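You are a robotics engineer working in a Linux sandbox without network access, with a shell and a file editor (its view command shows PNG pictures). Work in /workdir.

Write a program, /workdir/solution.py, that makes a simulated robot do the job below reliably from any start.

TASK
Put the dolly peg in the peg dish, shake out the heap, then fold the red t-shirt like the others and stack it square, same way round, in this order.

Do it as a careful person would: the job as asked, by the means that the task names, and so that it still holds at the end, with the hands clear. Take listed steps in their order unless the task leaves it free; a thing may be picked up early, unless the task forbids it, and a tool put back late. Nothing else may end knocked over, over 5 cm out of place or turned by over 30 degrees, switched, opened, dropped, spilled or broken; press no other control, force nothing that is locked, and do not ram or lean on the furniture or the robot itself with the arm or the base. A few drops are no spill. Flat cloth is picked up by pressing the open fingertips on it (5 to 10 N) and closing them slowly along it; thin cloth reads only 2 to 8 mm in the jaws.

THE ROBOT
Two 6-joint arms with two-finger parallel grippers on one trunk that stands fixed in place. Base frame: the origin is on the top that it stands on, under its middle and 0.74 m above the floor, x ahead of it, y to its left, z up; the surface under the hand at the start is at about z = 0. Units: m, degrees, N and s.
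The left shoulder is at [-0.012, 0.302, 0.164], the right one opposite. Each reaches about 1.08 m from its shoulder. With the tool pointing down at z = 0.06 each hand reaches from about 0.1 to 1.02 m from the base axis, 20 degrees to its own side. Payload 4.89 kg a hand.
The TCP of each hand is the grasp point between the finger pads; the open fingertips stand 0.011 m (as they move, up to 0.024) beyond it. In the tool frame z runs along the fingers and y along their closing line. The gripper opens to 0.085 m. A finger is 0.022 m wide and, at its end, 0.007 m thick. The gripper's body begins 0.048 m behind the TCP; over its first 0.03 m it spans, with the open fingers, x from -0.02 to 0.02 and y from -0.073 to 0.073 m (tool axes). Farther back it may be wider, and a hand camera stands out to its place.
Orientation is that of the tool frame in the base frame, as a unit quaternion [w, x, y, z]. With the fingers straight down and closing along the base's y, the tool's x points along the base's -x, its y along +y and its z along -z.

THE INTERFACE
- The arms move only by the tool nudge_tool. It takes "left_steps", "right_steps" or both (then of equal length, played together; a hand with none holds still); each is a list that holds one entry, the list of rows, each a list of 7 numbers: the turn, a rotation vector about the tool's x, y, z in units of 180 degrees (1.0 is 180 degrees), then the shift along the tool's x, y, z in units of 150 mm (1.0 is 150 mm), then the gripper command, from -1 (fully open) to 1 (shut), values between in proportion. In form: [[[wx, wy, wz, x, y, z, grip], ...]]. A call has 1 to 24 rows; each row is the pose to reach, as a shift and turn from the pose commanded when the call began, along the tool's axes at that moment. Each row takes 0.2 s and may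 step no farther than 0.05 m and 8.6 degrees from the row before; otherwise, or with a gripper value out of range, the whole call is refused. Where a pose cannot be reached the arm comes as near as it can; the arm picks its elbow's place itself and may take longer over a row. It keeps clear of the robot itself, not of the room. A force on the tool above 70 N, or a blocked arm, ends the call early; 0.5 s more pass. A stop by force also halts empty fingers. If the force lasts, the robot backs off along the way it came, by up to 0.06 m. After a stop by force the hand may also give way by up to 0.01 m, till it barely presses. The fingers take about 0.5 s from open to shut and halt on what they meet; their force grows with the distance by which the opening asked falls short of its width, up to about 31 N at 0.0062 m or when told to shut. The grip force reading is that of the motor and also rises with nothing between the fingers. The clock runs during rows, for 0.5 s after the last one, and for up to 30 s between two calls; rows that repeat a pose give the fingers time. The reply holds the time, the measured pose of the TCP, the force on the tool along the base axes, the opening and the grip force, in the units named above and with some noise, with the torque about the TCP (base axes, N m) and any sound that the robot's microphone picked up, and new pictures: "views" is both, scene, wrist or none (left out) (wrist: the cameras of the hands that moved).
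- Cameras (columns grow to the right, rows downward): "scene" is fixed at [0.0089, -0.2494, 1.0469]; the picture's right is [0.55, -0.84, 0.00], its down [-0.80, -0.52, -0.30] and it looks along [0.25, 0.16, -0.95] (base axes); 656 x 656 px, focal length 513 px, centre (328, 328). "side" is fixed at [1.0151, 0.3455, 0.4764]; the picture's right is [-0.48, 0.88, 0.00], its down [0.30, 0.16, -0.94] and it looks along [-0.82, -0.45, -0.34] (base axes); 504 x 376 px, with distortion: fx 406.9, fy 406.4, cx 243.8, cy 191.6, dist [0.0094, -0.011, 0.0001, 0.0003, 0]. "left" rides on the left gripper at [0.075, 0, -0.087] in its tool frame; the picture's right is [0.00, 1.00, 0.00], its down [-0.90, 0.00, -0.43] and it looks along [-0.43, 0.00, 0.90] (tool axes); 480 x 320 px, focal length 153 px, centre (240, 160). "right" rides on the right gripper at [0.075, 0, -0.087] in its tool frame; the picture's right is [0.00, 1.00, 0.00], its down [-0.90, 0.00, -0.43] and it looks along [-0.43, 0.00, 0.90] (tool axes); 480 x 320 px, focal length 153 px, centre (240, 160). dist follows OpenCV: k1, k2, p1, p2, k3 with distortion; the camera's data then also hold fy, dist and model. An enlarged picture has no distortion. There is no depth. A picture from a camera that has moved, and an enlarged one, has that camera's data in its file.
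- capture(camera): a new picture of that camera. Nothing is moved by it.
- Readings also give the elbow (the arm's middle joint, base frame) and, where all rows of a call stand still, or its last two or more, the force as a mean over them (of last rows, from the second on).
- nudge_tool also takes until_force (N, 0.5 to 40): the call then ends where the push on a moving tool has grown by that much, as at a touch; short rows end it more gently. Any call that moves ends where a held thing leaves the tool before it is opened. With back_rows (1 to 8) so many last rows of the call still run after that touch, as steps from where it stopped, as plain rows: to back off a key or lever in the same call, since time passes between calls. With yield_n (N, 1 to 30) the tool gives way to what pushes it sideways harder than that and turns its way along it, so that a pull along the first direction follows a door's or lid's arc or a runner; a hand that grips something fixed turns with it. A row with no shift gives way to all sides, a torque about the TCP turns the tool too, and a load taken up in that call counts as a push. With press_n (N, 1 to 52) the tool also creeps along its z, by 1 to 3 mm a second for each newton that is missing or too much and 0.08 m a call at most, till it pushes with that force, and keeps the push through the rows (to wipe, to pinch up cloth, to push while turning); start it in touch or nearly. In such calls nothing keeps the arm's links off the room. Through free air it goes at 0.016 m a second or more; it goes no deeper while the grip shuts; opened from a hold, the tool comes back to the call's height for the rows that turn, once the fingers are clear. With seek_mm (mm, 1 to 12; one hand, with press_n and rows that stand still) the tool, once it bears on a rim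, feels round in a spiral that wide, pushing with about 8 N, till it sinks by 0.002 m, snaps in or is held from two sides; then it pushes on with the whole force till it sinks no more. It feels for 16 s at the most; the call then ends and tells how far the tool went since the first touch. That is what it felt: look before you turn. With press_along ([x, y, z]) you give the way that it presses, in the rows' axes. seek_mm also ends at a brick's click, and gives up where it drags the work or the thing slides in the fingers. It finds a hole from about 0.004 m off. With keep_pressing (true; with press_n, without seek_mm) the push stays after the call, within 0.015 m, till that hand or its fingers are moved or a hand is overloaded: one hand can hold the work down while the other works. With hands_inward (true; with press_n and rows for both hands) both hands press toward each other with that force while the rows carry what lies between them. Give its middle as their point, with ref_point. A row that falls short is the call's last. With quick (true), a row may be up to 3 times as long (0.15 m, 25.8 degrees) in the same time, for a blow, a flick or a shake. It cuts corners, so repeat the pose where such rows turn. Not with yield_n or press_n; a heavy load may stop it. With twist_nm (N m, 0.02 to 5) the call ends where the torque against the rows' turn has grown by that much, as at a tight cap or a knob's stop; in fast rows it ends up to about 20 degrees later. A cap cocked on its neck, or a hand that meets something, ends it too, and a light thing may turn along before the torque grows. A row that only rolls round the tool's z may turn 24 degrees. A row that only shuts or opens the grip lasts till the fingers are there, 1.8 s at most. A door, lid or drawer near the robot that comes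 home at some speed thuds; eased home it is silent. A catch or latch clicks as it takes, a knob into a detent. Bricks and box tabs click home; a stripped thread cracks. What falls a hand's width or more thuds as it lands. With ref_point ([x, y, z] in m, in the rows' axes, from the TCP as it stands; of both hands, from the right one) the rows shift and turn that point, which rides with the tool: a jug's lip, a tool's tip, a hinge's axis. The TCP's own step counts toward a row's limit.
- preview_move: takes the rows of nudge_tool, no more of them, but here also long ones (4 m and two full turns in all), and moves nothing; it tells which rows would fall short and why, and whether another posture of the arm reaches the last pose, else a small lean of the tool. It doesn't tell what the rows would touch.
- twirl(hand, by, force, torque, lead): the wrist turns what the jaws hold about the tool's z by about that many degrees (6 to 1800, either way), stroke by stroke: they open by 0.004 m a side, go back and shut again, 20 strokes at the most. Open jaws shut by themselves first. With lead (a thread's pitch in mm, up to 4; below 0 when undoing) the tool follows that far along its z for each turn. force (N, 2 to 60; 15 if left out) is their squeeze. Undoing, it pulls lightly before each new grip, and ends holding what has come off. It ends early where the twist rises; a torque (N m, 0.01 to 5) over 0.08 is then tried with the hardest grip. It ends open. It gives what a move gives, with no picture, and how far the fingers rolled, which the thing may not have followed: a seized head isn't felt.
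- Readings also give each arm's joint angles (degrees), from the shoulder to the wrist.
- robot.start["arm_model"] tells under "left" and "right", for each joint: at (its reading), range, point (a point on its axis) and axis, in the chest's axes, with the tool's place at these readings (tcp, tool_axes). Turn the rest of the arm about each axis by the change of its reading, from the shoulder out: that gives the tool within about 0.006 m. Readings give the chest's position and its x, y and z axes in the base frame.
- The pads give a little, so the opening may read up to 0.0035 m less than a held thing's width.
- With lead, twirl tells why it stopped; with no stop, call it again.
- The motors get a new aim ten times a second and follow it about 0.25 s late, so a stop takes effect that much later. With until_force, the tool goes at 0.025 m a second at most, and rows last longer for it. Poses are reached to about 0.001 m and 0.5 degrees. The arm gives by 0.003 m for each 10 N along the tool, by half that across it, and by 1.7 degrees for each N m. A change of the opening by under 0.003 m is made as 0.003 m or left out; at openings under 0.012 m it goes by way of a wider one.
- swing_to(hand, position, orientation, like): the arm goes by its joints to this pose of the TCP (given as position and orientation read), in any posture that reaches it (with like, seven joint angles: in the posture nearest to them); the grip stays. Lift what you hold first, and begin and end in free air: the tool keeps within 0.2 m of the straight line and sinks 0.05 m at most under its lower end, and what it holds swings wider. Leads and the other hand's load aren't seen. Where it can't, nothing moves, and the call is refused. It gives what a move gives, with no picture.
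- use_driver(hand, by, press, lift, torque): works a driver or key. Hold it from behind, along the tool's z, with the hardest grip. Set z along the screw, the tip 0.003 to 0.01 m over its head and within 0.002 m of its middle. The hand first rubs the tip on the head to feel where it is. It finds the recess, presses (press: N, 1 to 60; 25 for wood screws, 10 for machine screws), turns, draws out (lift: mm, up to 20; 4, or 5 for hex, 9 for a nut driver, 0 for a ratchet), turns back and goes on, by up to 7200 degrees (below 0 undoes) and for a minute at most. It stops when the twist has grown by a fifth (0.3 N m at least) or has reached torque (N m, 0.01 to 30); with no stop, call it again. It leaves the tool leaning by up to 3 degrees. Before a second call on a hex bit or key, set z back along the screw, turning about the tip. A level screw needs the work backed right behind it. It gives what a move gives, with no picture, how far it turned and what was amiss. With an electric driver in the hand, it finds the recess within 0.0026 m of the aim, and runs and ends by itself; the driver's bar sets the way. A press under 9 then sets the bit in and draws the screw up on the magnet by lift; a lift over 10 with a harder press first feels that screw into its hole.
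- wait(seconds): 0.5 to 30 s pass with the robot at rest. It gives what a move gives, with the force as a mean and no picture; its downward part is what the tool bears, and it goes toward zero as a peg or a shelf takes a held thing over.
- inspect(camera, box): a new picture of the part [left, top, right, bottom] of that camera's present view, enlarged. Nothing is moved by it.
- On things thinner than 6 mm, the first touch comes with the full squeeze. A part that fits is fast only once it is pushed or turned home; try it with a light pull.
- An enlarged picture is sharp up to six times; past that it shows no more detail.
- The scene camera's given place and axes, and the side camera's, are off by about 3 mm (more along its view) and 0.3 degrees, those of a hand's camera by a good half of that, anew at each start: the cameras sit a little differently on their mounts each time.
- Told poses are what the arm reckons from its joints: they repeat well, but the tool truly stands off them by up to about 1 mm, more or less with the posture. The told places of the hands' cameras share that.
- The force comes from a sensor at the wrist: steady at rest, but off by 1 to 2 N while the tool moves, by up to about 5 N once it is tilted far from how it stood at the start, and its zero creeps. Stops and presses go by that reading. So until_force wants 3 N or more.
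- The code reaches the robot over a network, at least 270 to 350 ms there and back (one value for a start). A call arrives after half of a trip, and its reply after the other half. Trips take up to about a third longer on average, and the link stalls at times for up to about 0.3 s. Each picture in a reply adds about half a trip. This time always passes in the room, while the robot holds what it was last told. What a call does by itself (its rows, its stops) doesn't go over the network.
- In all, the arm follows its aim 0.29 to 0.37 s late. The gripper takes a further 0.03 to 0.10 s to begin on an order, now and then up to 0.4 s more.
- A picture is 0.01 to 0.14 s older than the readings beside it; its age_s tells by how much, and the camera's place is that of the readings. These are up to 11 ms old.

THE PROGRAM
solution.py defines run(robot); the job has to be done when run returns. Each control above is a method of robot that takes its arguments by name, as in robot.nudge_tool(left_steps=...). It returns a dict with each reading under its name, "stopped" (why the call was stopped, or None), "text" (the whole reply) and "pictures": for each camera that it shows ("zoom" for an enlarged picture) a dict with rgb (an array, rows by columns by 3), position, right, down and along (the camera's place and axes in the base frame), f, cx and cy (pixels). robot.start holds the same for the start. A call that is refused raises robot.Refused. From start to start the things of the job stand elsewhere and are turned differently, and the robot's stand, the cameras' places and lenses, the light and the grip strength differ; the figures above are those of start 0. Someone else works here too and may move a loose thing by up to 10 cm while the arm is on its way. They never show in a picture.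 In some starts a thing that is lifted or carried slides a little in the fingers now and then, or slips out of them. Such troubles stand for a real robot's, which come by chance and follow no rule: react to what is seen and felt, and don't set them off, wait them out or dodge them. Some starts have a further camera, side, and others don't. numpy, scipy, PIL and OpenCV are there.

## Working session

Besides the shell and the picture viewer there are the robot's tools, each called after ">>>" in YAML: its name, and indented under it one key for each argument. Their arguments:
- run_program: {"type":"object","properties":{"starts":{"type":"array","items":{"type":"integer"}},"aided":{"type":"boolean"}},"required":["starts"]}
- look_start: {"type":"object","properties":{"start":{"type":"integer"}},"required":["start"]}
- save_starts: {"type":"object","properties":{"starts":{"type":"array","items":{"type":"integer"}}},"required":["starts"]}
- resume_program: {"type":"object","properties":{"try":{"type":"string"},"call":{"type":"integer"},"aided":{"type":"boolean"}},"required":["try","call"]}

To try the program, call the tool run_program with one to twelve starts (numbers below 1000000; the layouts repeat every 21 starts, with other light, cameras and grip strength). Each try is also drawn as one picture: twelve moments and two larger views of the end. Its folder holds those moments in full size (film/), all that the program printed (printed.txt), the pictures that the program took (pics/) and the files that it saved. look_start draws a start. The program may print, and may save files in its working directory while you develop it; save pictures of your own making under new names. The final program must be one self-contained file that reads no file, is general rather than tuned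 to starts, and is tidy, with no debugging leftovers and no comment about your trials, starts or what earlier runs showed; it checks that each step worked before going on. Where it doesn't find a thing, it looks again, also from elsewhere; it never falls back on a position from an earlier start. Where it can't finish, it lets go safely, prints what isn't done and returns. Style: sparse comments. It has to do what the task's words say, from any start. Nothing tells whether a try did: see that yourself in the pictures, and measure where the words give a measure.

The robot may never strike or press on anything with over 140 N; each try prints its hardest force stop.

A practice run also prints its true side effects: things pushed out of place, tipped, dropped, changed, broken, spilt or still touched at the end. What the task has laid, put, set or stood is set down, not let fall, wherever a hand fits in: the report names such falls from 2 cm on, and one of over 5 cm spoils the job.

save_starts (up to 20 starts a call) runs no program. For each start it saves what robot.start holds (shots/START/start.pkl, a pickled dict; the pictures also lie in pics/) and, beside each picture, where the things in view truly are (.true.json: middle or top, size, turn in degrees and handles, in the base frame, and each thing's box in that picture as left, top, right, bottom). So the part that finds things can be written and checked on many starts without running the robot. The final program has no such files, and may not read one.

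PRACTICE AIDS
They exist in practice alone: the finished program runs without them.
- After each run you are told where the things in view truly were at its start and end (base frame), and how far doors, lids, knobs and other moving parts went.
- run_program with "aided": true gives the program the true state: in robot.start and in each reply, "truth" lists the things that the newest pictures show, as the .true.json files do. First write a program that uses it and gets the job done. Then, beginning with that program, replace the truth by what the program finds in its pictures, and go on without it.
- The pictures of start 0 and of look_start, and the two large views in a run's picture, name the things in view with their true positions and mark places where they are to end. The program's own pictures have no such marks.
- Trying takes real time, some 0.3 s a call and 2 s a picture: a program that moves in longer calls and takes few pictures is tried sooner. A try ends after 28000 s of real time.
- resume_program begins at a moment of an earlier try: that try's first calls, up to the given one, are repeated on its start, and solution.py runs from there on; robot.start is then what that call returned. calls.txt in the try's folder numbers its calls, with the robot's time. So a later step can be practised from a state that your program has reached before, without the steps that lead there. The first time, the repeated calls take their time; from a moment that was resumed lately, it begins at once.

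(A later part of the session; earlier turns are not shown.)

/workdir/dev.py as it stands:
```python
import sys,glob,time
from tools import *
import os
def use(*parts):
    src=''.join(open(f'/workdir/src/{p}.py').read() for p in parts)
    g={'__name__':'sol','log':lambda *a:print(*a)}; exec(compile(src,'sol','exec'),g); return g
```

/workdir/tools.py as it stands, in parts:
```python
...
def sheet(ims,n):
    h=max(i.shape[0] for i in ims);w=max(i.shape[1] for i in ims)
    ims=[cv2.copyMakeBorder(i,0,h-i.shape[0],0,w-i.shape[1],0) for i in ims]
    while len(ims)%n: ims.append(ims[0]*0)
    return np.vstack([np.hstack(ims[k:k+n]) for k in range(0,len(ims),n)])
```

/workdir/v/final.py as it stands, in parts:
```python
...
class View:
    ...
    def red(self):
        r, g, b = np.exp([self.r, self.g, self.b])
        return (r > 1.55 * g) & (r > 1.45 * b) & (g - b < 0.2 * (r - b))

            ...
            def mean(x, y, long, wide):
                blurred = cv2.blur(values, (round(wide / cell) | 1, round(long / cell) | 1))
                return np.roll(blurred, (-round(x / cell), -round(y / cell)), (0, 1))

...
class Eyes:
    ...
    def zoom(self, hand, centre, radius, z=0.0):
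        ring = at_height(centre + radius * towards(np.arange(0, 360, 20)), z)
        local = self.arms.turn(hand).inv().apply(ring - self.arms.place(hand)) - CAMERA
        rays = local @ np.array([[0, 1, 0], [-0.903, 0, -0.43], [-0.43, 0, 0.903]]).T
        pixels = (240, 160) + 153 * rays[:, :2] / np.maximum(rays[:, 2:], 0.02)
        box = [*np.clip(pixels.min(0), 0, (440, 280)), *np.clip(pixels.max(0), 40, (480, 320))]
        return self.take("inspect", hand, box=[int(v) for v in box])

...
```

>>> run_program:
  starts: [3003,3004,3006,3009,3010,3016,3018,3019,3020,3021,3022,3023]

```text
start 3003: the program ran to its end; ended at 1064 s after 349 calls; force stops 0; side effects: none; picture: runs/023_start3003/film.png
truly, at the start (base frame, m): dolly peg middle [0.318, 0.229, 0.016], turned -53.0 degrees; peg dish top [0.31, 0.09, 0.012], turned -90.0 degrees; red t-shirt middle [0.305, -0.455, 0.032], its own corners (two of the hem, then the upper outer ends) [[0.289, -0.466, 0.021], [0.31, -0.468, 0.001], [0.316, -0.393, 0.001], [0.343, -0.555, 0.007]], the middle of its top edge [0.368, -0.45, 0.001], 20% lying open; peg dish middle [0.31, 0.09, 0.02], turned -90.0 degrees; peg board middle [0.31, 0.15, 0.004], turned -90.0 degrees
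truly, at the end (base frame, m): dolly peg middle [0.301, 0.128, 0.02], turned -84.0 degrees; peg dish top [0.302, 0.127, 0.012], turned -84.0 degrees; red t-shirt middle [0.107, 0.198, 0.062], its own corners (two of the hem, then the upper outer ends) [[0.196, 0.189, 0.056], [0.182, 0.125, 0.056], [0.141, 0.194, 0.054], [0.068, 0.293, 0.052]], the middle of its top edge [0.217, 0.191, 0.051], 29% lying open; peg dish middle [0.302, 0.127, 0.02], turned -84.0 degrees; peg board middle [0.31, 0.15, 0.004], turned -90.0 degrees; folded yellow t-shirt middle [0.115, 0.189, 0.039], turned -97.0 degrees; folded blue t-shirt middle [0.113, 0.174, 0.018], turned -99.0 degrees; linen board middle [0.113, 0.184, 0.004], turned -98.0 degrees

start 3004: the program ran to its end; ended at 831 s after 276 calls; force stops 0; side effects: none; picture: runs/023_start3004/film.png
truly, at the start (base frame, m): dolly peg middle [0.31, -0.331, 0.016], turned -28.0 degrees; peg dish top [0.308, -0.205, 0.012], turned 62.0 degrees; red t-shirt middle [0.359, 0.355, 0.032], its own corners (two of the hem, then the upper outer ends) [[0.377, 0.361, 0.021], [0.358, 0.369, 0.001], [0.331, 0.298, 0.001], [0.349, 0.462, 0.007]], the middle of its top edge [0.297, 0.367, 0.001], 20% lying open; folded yellow t-shirt middle [0.555, -0.202, 0.039], turned 92.0 degrees; folded blue t-shirt middle [0.556, -0.194, 0.018], turned 89.0 degrees; linen board middle [0.556, -0.197, 0.004], turned 90.0 degrees; peg board middle [0.337, -0.208, 0.004], turned 81.0 degrees; peg dish middle [0.308, -0.205, 0.02], turned 62.0 degrees
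truly, at the end (base frame, m): dolly peg middle [0.311, -0.204, 0.02], turned 61.0 degrees; peg dish top [0.308, -0.205, 0.012], turned 62.0 degrees; red t-shirt middle [0.569, -0.187, 0.063], its own corners (two of the hem, then the upper outer ends) [[0.487, -0.187, 0.062], [0.49, -0.147, 0.058], [0.549, -0.235, 0.074], [0.525, -0.246, 0.058]], the middle of its top edge [0.456, -0.169, 0.051], 27% lying open; peg dish middle [0.308, -0.205, 0.02], turned 62.0 degrees; peg board middle [0.337, -0.208, 0.004], turned 81.0 degrees; folded yellow t-shirt middle [0.56, -0.196, 0.039], turned 89.0 degrees; folded blue t-shirt middle [0.562, -0.185, 0.018], turned 86.0 degrees; linen board middle [0.562, -0.191, 0.004], turned 87.0 degrees

start 3006: the program ran to its end; ended at 385 s after 136 calls; force stops 0; side effects: none; picture: runs/023_start3006/film.png
truly, at the start (base frame, m): dolly peg middle [0.396, -0.307, 0.016], turned 104.0 degrees; peg dish top [0.382, -0.175, 0.012], turned 96.0 degrees; red t-shirt middle [0.296, 0.345, 0.032], its own corners (two of the hem, then the upper outer ends) [[0.313, 0.353, 0.021], [0.293, 0.359, 0.001], [0.275, 0.286, 0.001], [0.274, 0.45, 0.007]], the middle of its top edge [0.233, 0.35, 0.001], 19% lying open; folded yellow t-shirt middle [0.602, -0.26, 0.039], turned 90.0 degrees; folded blue t-shirt middle [0.603, -0.251, 0.018], turned 87.0 degrees; linen board middle [0.603, -0.255, 0.004], turned 88.0 degrees; peg dish middle [0.382, -0.175, 0.02], turned 96.0 degrees; peg board middle [0.389, -0.235, 0.004], turned 96.0 degrees
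truly, at the end (base frame, m): dolly peg middle [0.386, -0.174, 0.02], turned 96.0 degrees; peg dish top [0.383, -0.175, 0.012], turned 96.0 degrees; red t-shirt middle [0.608, -0.254, 0.063], its own corners (two of the hem, then the upper outer ends) [[0.532, -0.26, 0.059], [0.522, -0.234, 0.059], [0.61, -0.193, 0.059], [0.588, -0.317, 0.065]], the middle of its top edge [0.498, -0.239, 0.051], 27% lying open; peg board middle [0.389, -0.235, 0.004], turned 96.0 degrees; peg dish middle [0.383, -0.175, 0.02], turned 96.0 degrees; folded yellow t-shirt middle [0.602, -0.26, 0.039], turned 90.0 degrees; folded blue t-shirt middle [0.603, -0.251, 0.018], turned 87.0 degrees; linen board middle [0.603, -0.255, 0.004], turned 88.0 degrees

start 3009: the program ran to its end; ended at 478 s after 161 calls; force stops 0; side effects: none; picture: runs/023_start3009/film.png
truly, at the start (base frame, m): dolly peg middle [0.435, -0.353, 0.016], turned 95.0 degrees; peg dish top [0.406, -0.177, 0.012], turned 91.0 degrees; red t-shirt middle [0.394, 0.281, 0.032], its own corners (two of the hem, then the upper outer ends) [[0.413, 0.285, 0.021], [0.394, 0.296, 0.001], [0.36, 0.228, 0.001], [0.396, 0.389, 0.007]], the middle of its top edge [0.334, 0.3, 0.001], 19% lying open; folded yellow t-shirt middle [0.603, -0.161, 0.039], turned 95.0 degrees; folded blue t-shirt middle [0.601, -0.155, 0.018], turned 92.0 degrees; linen board middle [0.604, -0.156, 0.004], turned 93.0 degrees; peg board middle [0.407, -0.237, 0.004], turned 91.0 degrees; peg dish middle [0.406, -0.177, 0.02], turned 91.0 degrees
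truly, at the end (base frame, m): dolly peg middle [0.407, -0.18, 0.02], turned 91.0 degrees; peg dish top [0.406, -0.177, 0.012], turned 91.0 degrees; red t-shirt middle [0.611, -0.155, 0.063], its own corners (two of the hem, then the upper outer ends) [[0.52, -0.173, 0.057], [0.523, -0.145, 0.059], [0.622, -0.156, 0.063], [0.585, -0.186, 0.062]], the middle of its top edge [0.496, -0.16, 0.052], 27% lying open; peg board middle [0.407, -0.237, 0.004], turned 91.0 degrees; peg dish middle [0.406, -0.177, 0.02], turned 91.0 degrees; folded yellow t-shirt middle [0.603, -0.161, 0.039], turned 95.0 degrees; folded blue t-shirt middle [0.601, -0.155, 0.018], turned 92.0 degrees; linen board middle [0.604, -0.156, 0.004], turned 93.0 degrees

start 3010: the program ran to its end; ended at 712 s after 233 calls; force stops 0; side effects: none; picture: runs/023_start3010/film.png
truly, at the start (base frame, m): dolly peg middle [0.374, -0.268, 0.016], turned -108.0 degrees; peg dish top [0.339, -0.149, 0.011], turned -167.0 degrees; red t-shirt middle [0.418, 0.421, 0.032], its own corners (two of the hem, then the upper outer ends) [[0.436, 0.429, 0.021], [0.415, 0.435, 0.001], [0.396, 0.362, 0.001], [0.397, 0.526, 0.007]], the middle of its top edge [0.355, 0.427, 0.001], 20% lying open; folded yellow t-shirt middle [0.579, -0.178, 0.039], turned 86.0 degrees; peg board middle [0.384, -0.145, 0.004], turned 89.0 degrees; folded blue t-shirt middle [0.581, -0.166, 0.018], turned 83.0 degrees; peg dish middle [0.338, -0.149, 0.019], turned -167.0 degrees; linen board middle [0.581, -0.173, 0.004], turned 84.0 degrees
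truly, at the end (base frame, m): dolly peg middle [0.335, -0.155, 0.019], turned -168.0 degrees; peg dish top [0.338, -0.152, 0.011], turned -169.0 degrees; red t-shirt middle [0.596, -0.175, 0.063], its own corners (two of the hem, then the upper outer ends) [[0.521, -0.204, 0.06], [0.534, -0.14, 0.058], [0.603, -0.189, 0.054], [0.56, -0.268, 0.055]], the middle of its top edge [0.478, -0.159, 0.051], 29% lying open; peg dish middle [0.337, -0.152, 0.019], turned -169.0 degrees; peg board middle [0.384, -0.145, 0.004], turned 89.0 degrees; folded yellow t-shirt middle [0.579, -0.178, 0.039], turned 86.0 degrees; folded blue t-shirt middle [0.581, -0.166, 0.018], turned 83.0 degrees; linen board middle [0.581, -0.173, 0.004], turned 84.0 degrees

start 3016: the program ran to its end; ended at 730 s after 243 calls; force stops 0; side effects: none; picture: runs/023_start3016/film.png
truly, at the start (base frame, m): dolly peg middle [0.347, -0.323, 0.016], turned 24.0 degrees; peg dish top [0.372, -0.159, 0.012], turned 88.0 degrees; red t-shirt middle [0.418, 0.38, 0.032], its own corners (two of the hem, then the upper outer ends) [[0.435, 0.389, 0.021], [0.415, 0.394, 0.001], [0.4, 0.32, 0.001], [0.392, 0.484, 0.007]], the middle of its top edge [0.355, 0.383, 0.001], 19% lying open; folded yellow t-shirt middle [0.586, -0.231, 0.039], turned 86.0 degrees; folded blue t-shirt middle [0.588, -0.219, 0.018], turned 84.0 degrees; linen board middle [0.588, -0.226, 0.004], turned 85.0 degrees; peg dish middle [0.372, -0.159, 0.02], turned 88.0 degrees; peg board middle [0.37, -0.219, 0.004], turned 88.0 degrees
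truly, at the end (base frame, m): dolly peg middle [0.373, -0.162, 0.02], turned 88.0 degrees; peg dish top [0.373, -0.16, 0.012], turned 88.0 degrees; red t-shirt middle [0.594, -0.229, 0.064], its own corners (two of the hem, then the upper outer ends) [[0.522, -0.245, 0.057], [0.536, -0.215, 0.059], [0.572, -0.181, 0.059], [0.566, -0.299, 0.068]], the middle of its top edge [0.484, -0.213, 0.051], 28% lying open; peg dish middle [0.373, -0.16, 0.02], turned 88.0 degrees; peg board middle [0.37, -0.22, 0.004], turned 88.0 degrees; folded yellow t-shirt middle [0.586, -0.231, 0.039], turned 86.0 degrees; folded blue t-shirt middle [0.588, -0.219, 0.018], turned 84.0 degrees; linen board middle [0.588, -0.226, 0.004], turned 85.0 degrees

start 3018: the program ran to its end; ended at 627 s after 201 calls; force stops 0; side effects: none; picture: runs/023_start3018/film.png
truly, at the start (base frame, m): dolly peg middle [0.007, -0.122, 0.014], turned 150.0 degrees; peg dish top [0.121, -0.075, 0.012], turned 47.0 degrees; red t-shirt middle [0.547, 0.282, 0.032], its own corners (two of the hem, then the upper outer ends) [[0.565, 0.275, 0.021], [0.555, 0.293, 0.001], [0.49, 0.255, 0.001], [0.607, 0.371, 0.007]], the middle of its top edge [0.507, 0.33, 0.001], 20% lying open
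truly, at the end (base frame, m): dolly peg middle [0.125, -0.073, 0.02], turned 47.0 degrees; peg dish top [0.121, -0.075, 0.012], turned 47.0 degrees; red t-shirt middle [0.229, -0.265, 0.063], its own corners (two of the hem, then the upper outer ends) [[0.136, -0.231, 0.059], [0.194, -0.171, 0.059], [0.209, -0.275, 0.055], [0.17, -0.343, 0.043]], the middle of its top edge [0.142, -0.196, 0.051], 28% lying open; peg dish middle [0.121, -0.075, 0.02], turned 47.0 degrees; peg board middle [0.08, -0.119, 0.004], turned 47.0 degrees; folded yellow t-shirt middle [0.227, -0.246, 0.039], turned 43.0 degrees; folded blue t-shirt middle [0.236, -0.24, 0.018], turned 40.0 degrees; linen board middle [0.232, -0.244, 0.004], turned 41.0 degrees

start 3019: the program ran to its end; ended at 389 s after 132 calls; force stops 0; side effects: none; picture: runs/023_start3019/film.png
truly, at the start (base frame, m): dolly peg middle [0.362, -0.341, 0.016], turned 88.0 degrees; peg dish top [0.381, -0.153, 0.012], turned 92.0 degrees; red t-shirt middle [0.421, 0.321, 0.032], its own corners (two of the hem, then the upper outer ends) [[0.439, 0.33, 0.021], [0.418, 0.335, 0.001], [0.402, 0.261, 0.001], [0.396, 0.426, 0.007]], the middle of its top edge [0.358, 0.324, 0.001], 19% lying open; folded yellow t-shirt middle [0.589, -0.233, 0.039], turned 100.0 degrees; folded blue t-shirt middle [0.587, -0.231, 0.018], turned 97.0 degrees; linen board middle [0.59, -0.228, 0.004], turned 99.0 degrees; peg dish middle [0.381, -0.153, 0.02], turned 92.0 degrees; peg board middle [0.383, -0.213, 0.004], turned 92.0 degrees
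truly, at the end (base frame, m): dolly peg middle [0.383, -0.153, 0.02], turned 91.0 degrees; peg dish top [0.381, -0.153, 0.012], turned 92.0 degrees; red t-shirt middle [0.587, -0.217, 0.064], its own corners (two of the hem, then the upper outer ends) [[0.526, -0.261, 0.058], [0.501, -0.207, 0.059], [0.583, -0.166, 0.065], [0.567, -0.275, 0.058]], the middle of its top edge [0.49, -0.232, 0.051], 26% lying open; peg dish middle [0.381, -0.153, 0.02], turned 92.0 degrees; folded yellow t-shirt middle [0.585, -0.224, 0.039], turned 100.0 degrees; peg board middle [0.383, -0.213, 0.004], turned 92.0 degrees; folded blue t-shirt middle [0.583, -0.222, 0.018], turned 98.0 degrees; linen board middle [0.585, -0.219, 0.004], turned 99.0 degrees

start 3020: the program ran to its end; ended at 741 s after 247 calls; force stops 0; side effects: none; picture: runs/023_start3020/film.png
truly, at the start (base frame, m): dolly peg middle [0.056, -0.094, 0.016], turned -105.0 degrees; peg dish top [0.159, -0.03, 0.012], turned 42.0 degrees; red t-shirt middle [0.443, 0.362, 0.032], its own corners (two of the hem, then the upper outer ends) [[0.463, 0.361, 0.021], [0.447, 0.376, 0.001], [0.397, 0.319, 0.001], [0.473, 0.466, 0.007]], the middle of its top edge [0.39, 0.396, 0.001], 20% lying open; peg dish middle [0.159, -0.03, 0.02], turned 42.0 degrees
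truly, at the end (base frame, m): dolly peg middle [0.159, -0.03, 0.02], turned -138.0 degrees; peg dish top [0.159, -0.03, 0.012], turned 42.0 degrees; red t-shirt middle [0.234, -0.265, 0.064], its own corners (two of the hem, then the upper outer ends) [[0.162, -0.236, 0.055], [0.2, -0.18, 0.06], [0.222, -0.277, 0.055], [0.177, -0.29, 0.061]], the middle of its top edge [0.154, -0.188, 0.052], 28% lying open; peg dish middle [0.159, -0.03, 0.02], turned 42.0 degrees; peg board middle [0.115, -0.07, 0.004], turned 42.0 degrees; folded yellow t-shirt middle [0.224, -0.251, 0.039], turned 43.0 degrees; folded blue t-shirt middle [0.233, -0.245, 0.018], turned 40.0 degrees; linen board middle [0.228, -0.25, 0.004], turned 42.0 degrees

start 3021: the program ran to its end; ended at 2493 s after 787 calls; force stops 0; side effects: none; picture: runs/023_start3021/film.png
truly, at the start (base frame, m): dolly peg middle [0.299, -0.257, 0.016], turned 8.0 degrees; peg dish top [0.335, -0.086, 0.012], turned 86.0 degrees; red t-shirt middle [0.278, 0.341, 0.032], its own corners (two of the hem, then the upper outer ends) [[0.298, 0.344, 0.021], [0.28, 0.356, 0.001], [0.242, 0.29, 0.001], [0.287, 0.448, 0.007]], the middle of its top edge [0.22, 0.364, 0.001], 19% lying open; folded yellow t-shirt middle [0.533, -0.166, 0.039], turned 101.0 degrees; folded blue t-shirt middle [0.531, -0.165, 0.018], turned 99.0 degrees; linen board middle [0.533, -0.161, 0.004], turned 100.0 degrees; peg dish middle [0.335, -0.086, 0.02], turned 86.0 degrees; peg board middle [0.331, -0.146, 0.004], turned 86.0 degrees
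truly, at the end (base frame, m): dolly peg middle [0.334, -0.088, 0.02], turned 86.0 degrees; peg dish top [0.335, -0.086, 0.012], turned 86.0 degrees; red t-shirt middle [0.555, -0.158, 0.067], its own corners (two of the hem, then the upper outer ends) [[0.634, -0.077, 0.039], [0.502, -0.128, 0.051], [0.538, -0.204, 0.056], [0.599, -0.217, 0.052]], the middle of its top edge [0.427, -0.169, 0.052], 28% lying open; peg dish middle [0.335, -0.086, 0.02], turned 86.0 degrees; folded yellow t-shirt middle [0.533, -0.167, 0.039], turned 102.0 degrees; peg board middle [0.331, -0.146, 0.004], turned 86.0 degrees; folded blue t-shirt middle [0.531, -0.165, 0.018], turned 99.0 degrees; linen board middle [0.533, -0.161, 0.004], turned 100.0 degrees

start 3022: the program ran to its end; ended at 1303 s after 401 calls; force stops 0; side effects: none; picture: runs/023_start3022/film.png
truly, at the start (base frame, m): dolly peg middle [0.3, -0.325, 0.016], turned -70.0 degrees; peg dish top [0.335, -0.137, 0.012], turned 85.0 degrees; red t-shirt middle [0.262, 0.367, 0.032], its own corners (two of the hem, then the upper outer ends) [[0.278, 0.379, 0.021], [0.257, 0.38, 0.001], [0.254, 0.305, 0.001], [0.219, 0.465, 0.007]], the middle of its top edge [0.2, 0.359, 0.001], 20% lying open; folded yellow t-shirt middle [0.549, -0.171, 0.039], turned 89.0 degrees; folded blue t-shirt middle [0.55, -0.16, 0.018], turned 86.0 degrees; peg dish middle [0.335, -0.137, 0.02], turned 85.0 degrees; linen board middle [0.55, -0.166, 0.004], turned 87.0 degrees; peg board middle [0.33, -0.197, 0.004], turned 85.0 degrees
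truly, at the end (base frame, m): dolly peg middle [0.335, -0.138, 0.02], turned -95.0 degrees; peg dish top [0.335, -0.137, 0.012], turned 85.0 degrees; red t-shirt middle [0.554, -0.153, 0.065], its own corners (two of the hem, then the upper outer ends) [[0.475, -0.158, 0.062], [0.479, -0.118, 0.059], [0.563, -0.143, 0.057], [0.548, -0.22, 0.062]], the middle of its top edge [0.445, -0.153, 0.051], 25% lying open; peg dish middle [0.335, -0.137, 0.02], turned 85.0 degrees; peg board middle [0.33, -0.197, 0.004], turned 85.0 degrees; folded yellow t-shirt middle [0.549, -0.171, 0.039], turned 89.0 degrees; folded blue t-shirt middle [0.55, -0.16, 0.018], turned 86.0 degrees; linen board middle [0.55, -0.166, 0.004], turned 87.0 degrees

start 3023: the program ran to its end; ended at 867 s after 278 calls; force stops 0; side effects: none; picture: runs/023_start3023/film.png
truly, at the start (base frame, m): dolly peg middle [0.209, 0.118, 0.016], turned 67.0 degrees; peg dish top [0.341, 0.226, 0.012], turned 49.0 degrees; red t-shirt middle [0.682, 0.63, 0.032], its own corners (two of the hem, then the upper outer ends) [[0.698, 0.619, 0.021], [0.693, 0.639, 0.001], [0.621, 0.615, 0.001], [0.759, 0.704, 0.007]], the middle of its top edge [0.653, 0.685, 0.001], 20% lying open; folded yellow t-shirt middle [0.483, 0.091, 0.039], turned 48.0 degrees; folded blue t-shirt middle [0.487, 0.097, 0.018], turned 46.0 degrees; linen board middle [0.488, 0.094, 0.004], turned 47.0 degrees; peg dish middle [0.341, 0.226, 0.02], turned 49.0 degrees; peg board middle [0.302, 0.181, 0.004], turned 49.0 degrees
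truly, at the end (base frame, m): dolly peg middle [0.346, 0.229, 0.02], turned 49.0 degrees; peg dish top [0.341, 0.226, 0.012], turned 49.0 degrees; red t-shirt middle [0.497, 0.088, 0.064], its own corners (two of the hem, then the upper outer ends) [[0.412, 0.115, 0.058], [0.455, 0.151, 0.059], [0.498, 0.083, 0.055], [0.462, 0.061, 0.064]], the middle of its top edge [0.42, 0.172, 0.051], 28% lying open; peg dish middle [0.341, 0.226, 0.02], turned 49.0 degrees; peg board middle [0.302, 0.181, 0.004], turned 49.0 degrees; folded yellow t-shirt middle [0.483, 0.091, 0.039], turned 48.0 degrees; folded blue t-shirt middle [0.487, 0.097, 0.018], turned 46.0 degrees; linen board middle [0.488, 0.094, 0.004], turned 47.0 degrees
```

```bash
cd /workdir; cmp solution.py old/final_023.py && echo same; for s in 3003 3004 3006 3009 3010 3016 3018 3019 3020 3021 3022 3023; do echo "$s: $(cat runs/023_start$s/printed.txt)"; done; cat t13.py; cat zs.py; ls runs/023_start3021 runs/023_start3021/film
```

```text
same
3003: 
3004: 
3006: 
3009: 
3010: 
3016: 
3018: 
3019: 
3020: 
3021: 
3022: 
3023: 
import glob,cv2,sys,os
from tools import *
ims=[]
for s in sys.argv[2].split(','):
    r=f'runs/{sys.argv[1]}_start{s}'
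    fs=sorted(glob.glob(r+'/pics/*zoom.png'))[-int(sys.argv[3]):]
    for f in fs:
        im=cv2.imread(f); k=300/max(im.shape[:2]); im=cv2.resize(im,None,fx=k,fy=k,interpolation=cv2.INTER_AREA)
        cv2.putText(im,s+':'+os.path.basename(f)[:3],(3,14),0,.5,(0,255,255),1); ims.append(im)
cv2.imwrite('v/a.jpg',sheet(ims,int(sys.argv[3])),[1,88])
import sys,glob,cv2,os
from tools import *
# zs.py run_start first_call ncol size [last]
run=sys.argv[1]; a=int(sys.argv[2]); n=int(sys.argv[3]); h=int(sys.argv[4]); b=int(sys.argv[5]) if len(sys.argv)>5 else 9999
T={int(l.split()[0]):l.split()[1] for l in open(f'runs/{run}/calls.txt')}
ims=[]
for f in sorted(glob.glob(f'runs/{run}/pics/*zoom.png')):
    k=int(os.path.basename(f)[:3])
    if not a<=k<=b: continue
    im=cv2.imread(f); s=h/max(im.shape[:2]); im=cv2.resize(im,None,fx=s,fy=s,interpolation=cv2.INTER_AREA)
    cv2.putText(im,f'{k} t{T.get(k)}',(3,14),0,.5,(0,255,255),1); ims.append(im)
cv2.imwrite('v/a.jpg',sheet(ims,n),[1,88]); print(len(ims))
runs/023_start3021:
calls.txt
film
film.png
pics
printed.txt
solution.py

runs/023_start3021/film:
00_0s.png
01_40s.png
02_123s.png
03_219s.png
04_356s.png
05_558s.png
06_866s.png
07_1068s.png
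08_1320s.png
09_1629s.png
10_2127s.png
11_2493s.png
```

```bash
cd /workdir; cat > t40.py <<'E'
import glob,cv2,sys,os
import numpy as np
from tools import *
ims=[]
for s in sys.argv[2].split(','):
    r=f'runs/{sys.argv[1]}_start{s}'
    fs=sorted(glob.glob(r+'/pics/*zoom.png'))
    best=None
    for f in fs[::-1]:
        im=cv2.imread(f).astype(float); red=((im[...,2]>1.55*im[...,1])&(im[...,2]>1.45*im[...,0])&(im[...,1]-im[...,0]<0.2*(im[...,2]-im[...,0])))
        h,w=red.shape
        if red[h//3:2*h//3,w//3:2*w//3].mean()>0.7: best=f;break
    im=cv2.imread(best); k=int(sys.argv[3])/max(im.shape[:2]); im=cv2.resize(im,None,fx=k,fy=k,interpolation=cv2.INTER_AREA)
    cv2.putText(im,s+':'+os.path.basename(best)[:3],(3,14),0,.5,(0,255,255),1); ims.append(im)
cv2.imwrite('v/a.jpg',sheet(ims,int(sys.argv[4])),[1,90])
E
python3 t40.py 023 3003,3004,3006,3009,3010,3016,3018,3019,3020,3021,3022,3023 440 4
```

```text
(no output)
```

View /workdir/v/a.jpg

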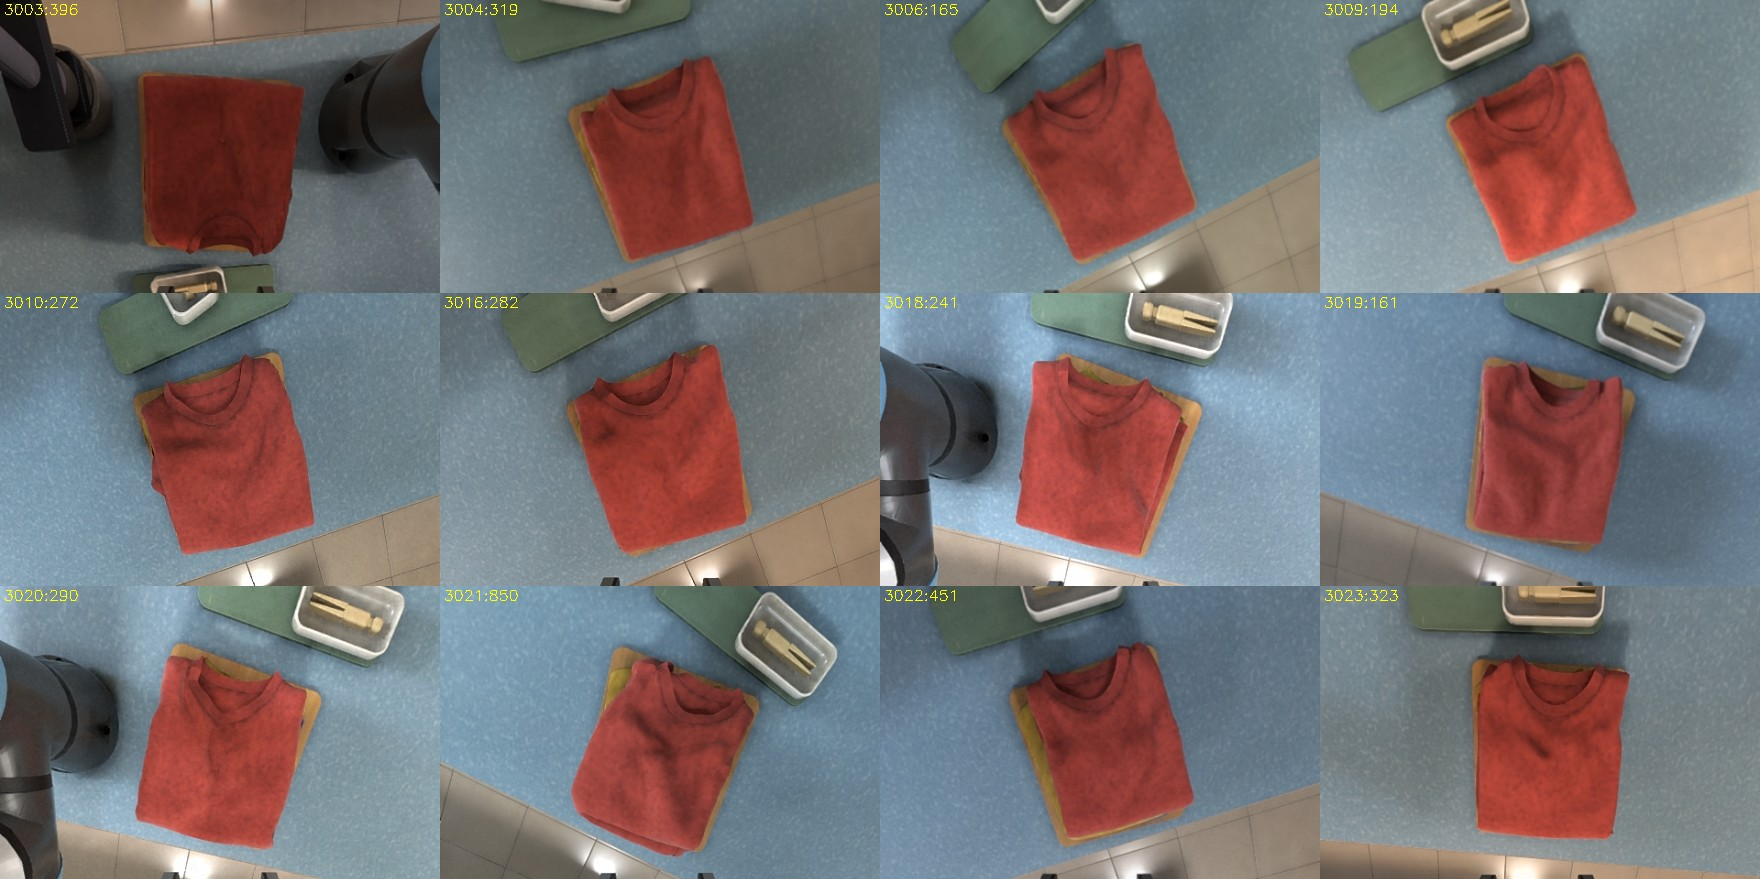

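```bash
cd /workdir; cat t20.py; cat tools.py; ls runs/023_start3021/pics | tail -12; cat runs/023_start3021/pics/850_zoom.json; tail -25 runs/023_start3021/calls.txt | cut -c1-150
```

```text
from dev import *
import solution as S, re, pickle
S.VAR['print']=1
out=[]
for s in sys.argv[2].split(','):
    r=f'runs/{sys.argv[1]}_start{s}'
    fs=sorted(glob.glob(r+'/pics/*zoom.png')); B={}
    for f in fs:
        v=S.View(loadpic(f))
        if v.position[0]>0.9: continue
        for z in (0.018,0.068):
            os_=v.outlines(v.red(),z)
            if os_ and os_[0].area>0.02: B[f,z]=np.hstack(os_[0].box())
    L=open(r+'/log.txt').read().split('\n'); n=0
    for i,l in enumerate(L):
        if not l.startswith('folded'): continue
        j=i-1
        while not L[j].startswith('see'): j-=1
        m=re.search(r', ([\d.]+)\)\]',L[j]); top=float(m.group(1)) if m else 0
        box=np.array([float(x) for x in re.search(r'\[(.*?)\]',L[j]).group(1).split()])
        p=np.array([float(x) for x in re.search(r'\[(.*?)\] (-?\d+)',l).group(1).split()]+[float(re.search(r'\] (-?\d+)',l).group(1))])
        f,z=min(B,key=lambda k:np.abs(B[k]-box)[[0,1,3,4]].sum()+1e-3*abs(B[k][2]-box[2]))
        out.append(dict(s=s,n=n,pile=int(z>0.03),top=top,p=p,f=f,f2=fs[min(fs.index(f)+1,len(fs)-1)],line=l)); n+=1
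pickle.dump(out,open('v/pk.pkl','wb')); print(len(out))
import pickle,json,numpy as np,cv2
def load(i): return pickle.load(open(f'shots/{i}/start.pkl','rb'))
def truth(i):
    T={}
    for c in ['scene','left','right','side']:
        try: t=json.load(open(f'shots/{i}/pics/000_{c}.true.json'))
        except: continue
        for x in t['things']: T.setdefault(x['name']+('T' if 'top' in x else ''),x)
    return T
def proj(c,P):
    d=np.asarray(P,float)-np.asarray(c['position'])
    z=d@np.asarray(c['along'])
    return np.stack([c['cx']+c['f']*(d@np.asarray(c['right']))/z,c['cy']+c.get('fy',c['f'])*(d@np.asarray(c['down']))/z],-1)
def ortho(c,x0=-0.3,x1=1.0,y0=-0.8,y1=0.9,res=0.003,z=0,grid=True):
    xs=np.arange(x1,x0,-res);ys=np.arange(y1,y0,-res)
    X,Y=np.meshgrid(xs,ys,indexing='ij')
    uv=proj(c,np.stack([X,Y,X*0+z],-1)).astype(np.float32)
    im=cv2.remap(np.ascontiguousarray(c['rgb'][...,::-1]),uv[...,0]-.5,uv[...,1]-.5,cv2.INTER_LINEAR)
    if grid:
        for x in np.arange(np.ceil(x0*10)/10,x1,.1):
            for y in np.arange(np.ceil(y0*10)/10,y1,.1):
                cv2.circle(im,(int((y1-y)/res),int((x1-x)/res)),1 if abs(x)>.01 and abs(y)>.01 else 2,(255,255,255),-1)
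    return im
def loadpic(path):
    c=json.load(open(path.replace('.png','.json')))
    c['rgb']=cv2.imread(path)[...,::-1].copy()
    for k in ('position','right','down','along'): c[k]=np.array(c[k])
    return c
def sheet(ims,n):
    h=max(i.shape[0] for i in ims);w=max(i.shape[1] for i in ims)
    ims=[cv2.copyMakeBorder(i,0,h-i.shape[0],0,w-i.shape[1],0) for i in ims]
    while len(ims)%n: ims.append(ims[0]*0)
    return np.vstack([np.hstack(ims[k:k+n]) for k in range(0,len(ims),n)])
822_zoom.json
822_zoom.png
829_zoom.json
829_zoom.png
837_zoom.json
837_zoom.png
839_zoom.json
839_zoom.png
850_zoom.json
850_zoom.png
852_zoom.json
852_zoom.png
{"position": [0.5332, -0.1698, 0.433], "right": [-0.4695, 0.883, -0.0016], "down": [0.8346, 0.4443, 0.3257], "along": [0.2883, 0.1516, -0.9455], "f": 285.1, "cx": 241.9, "cy": 288.4, "age_s": 0.042}763 2425.5 s nudge_tool
764 2425.9 s inspect
765 2429.9 s nudge_tool
766 2431.5 s nudge_tool
767 2433.5 s nudge_tool
768 2437.2 s nudge_tool
769 2442.5 s nudge_tool
770 2445.1 s nudge_tool
771 2450.2 s nudge_tool
772 2450.5 s inspect
773 2453.4 s nudge_tool
774 2453.8 s inspect
775 2458.5 s nudge_tool
776 2460.5 s nudge_tool
777 2462.8 s nudge_tool
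778 2466.4 s nudge_tool
779 2472.4 s nudge_tool
780 2474.8 s nudge_tool
781 2478.7 s nudge_tool
782 2482.3 s nudge_tool
783 2485.8 s nudge_tool
784 2486.2 s inspect
785 2489.7 s nudge_tool
786 2490.0 s inspect
787 2492.3 s nudge_tool
```

```bash
cd /workdir; python3 zs.py 023_start3021 20 10 195 450; cp v/a.jpg v/b.jpg; python3 zs.py 023_start3021 451 10 195
```

```text
65
55
```

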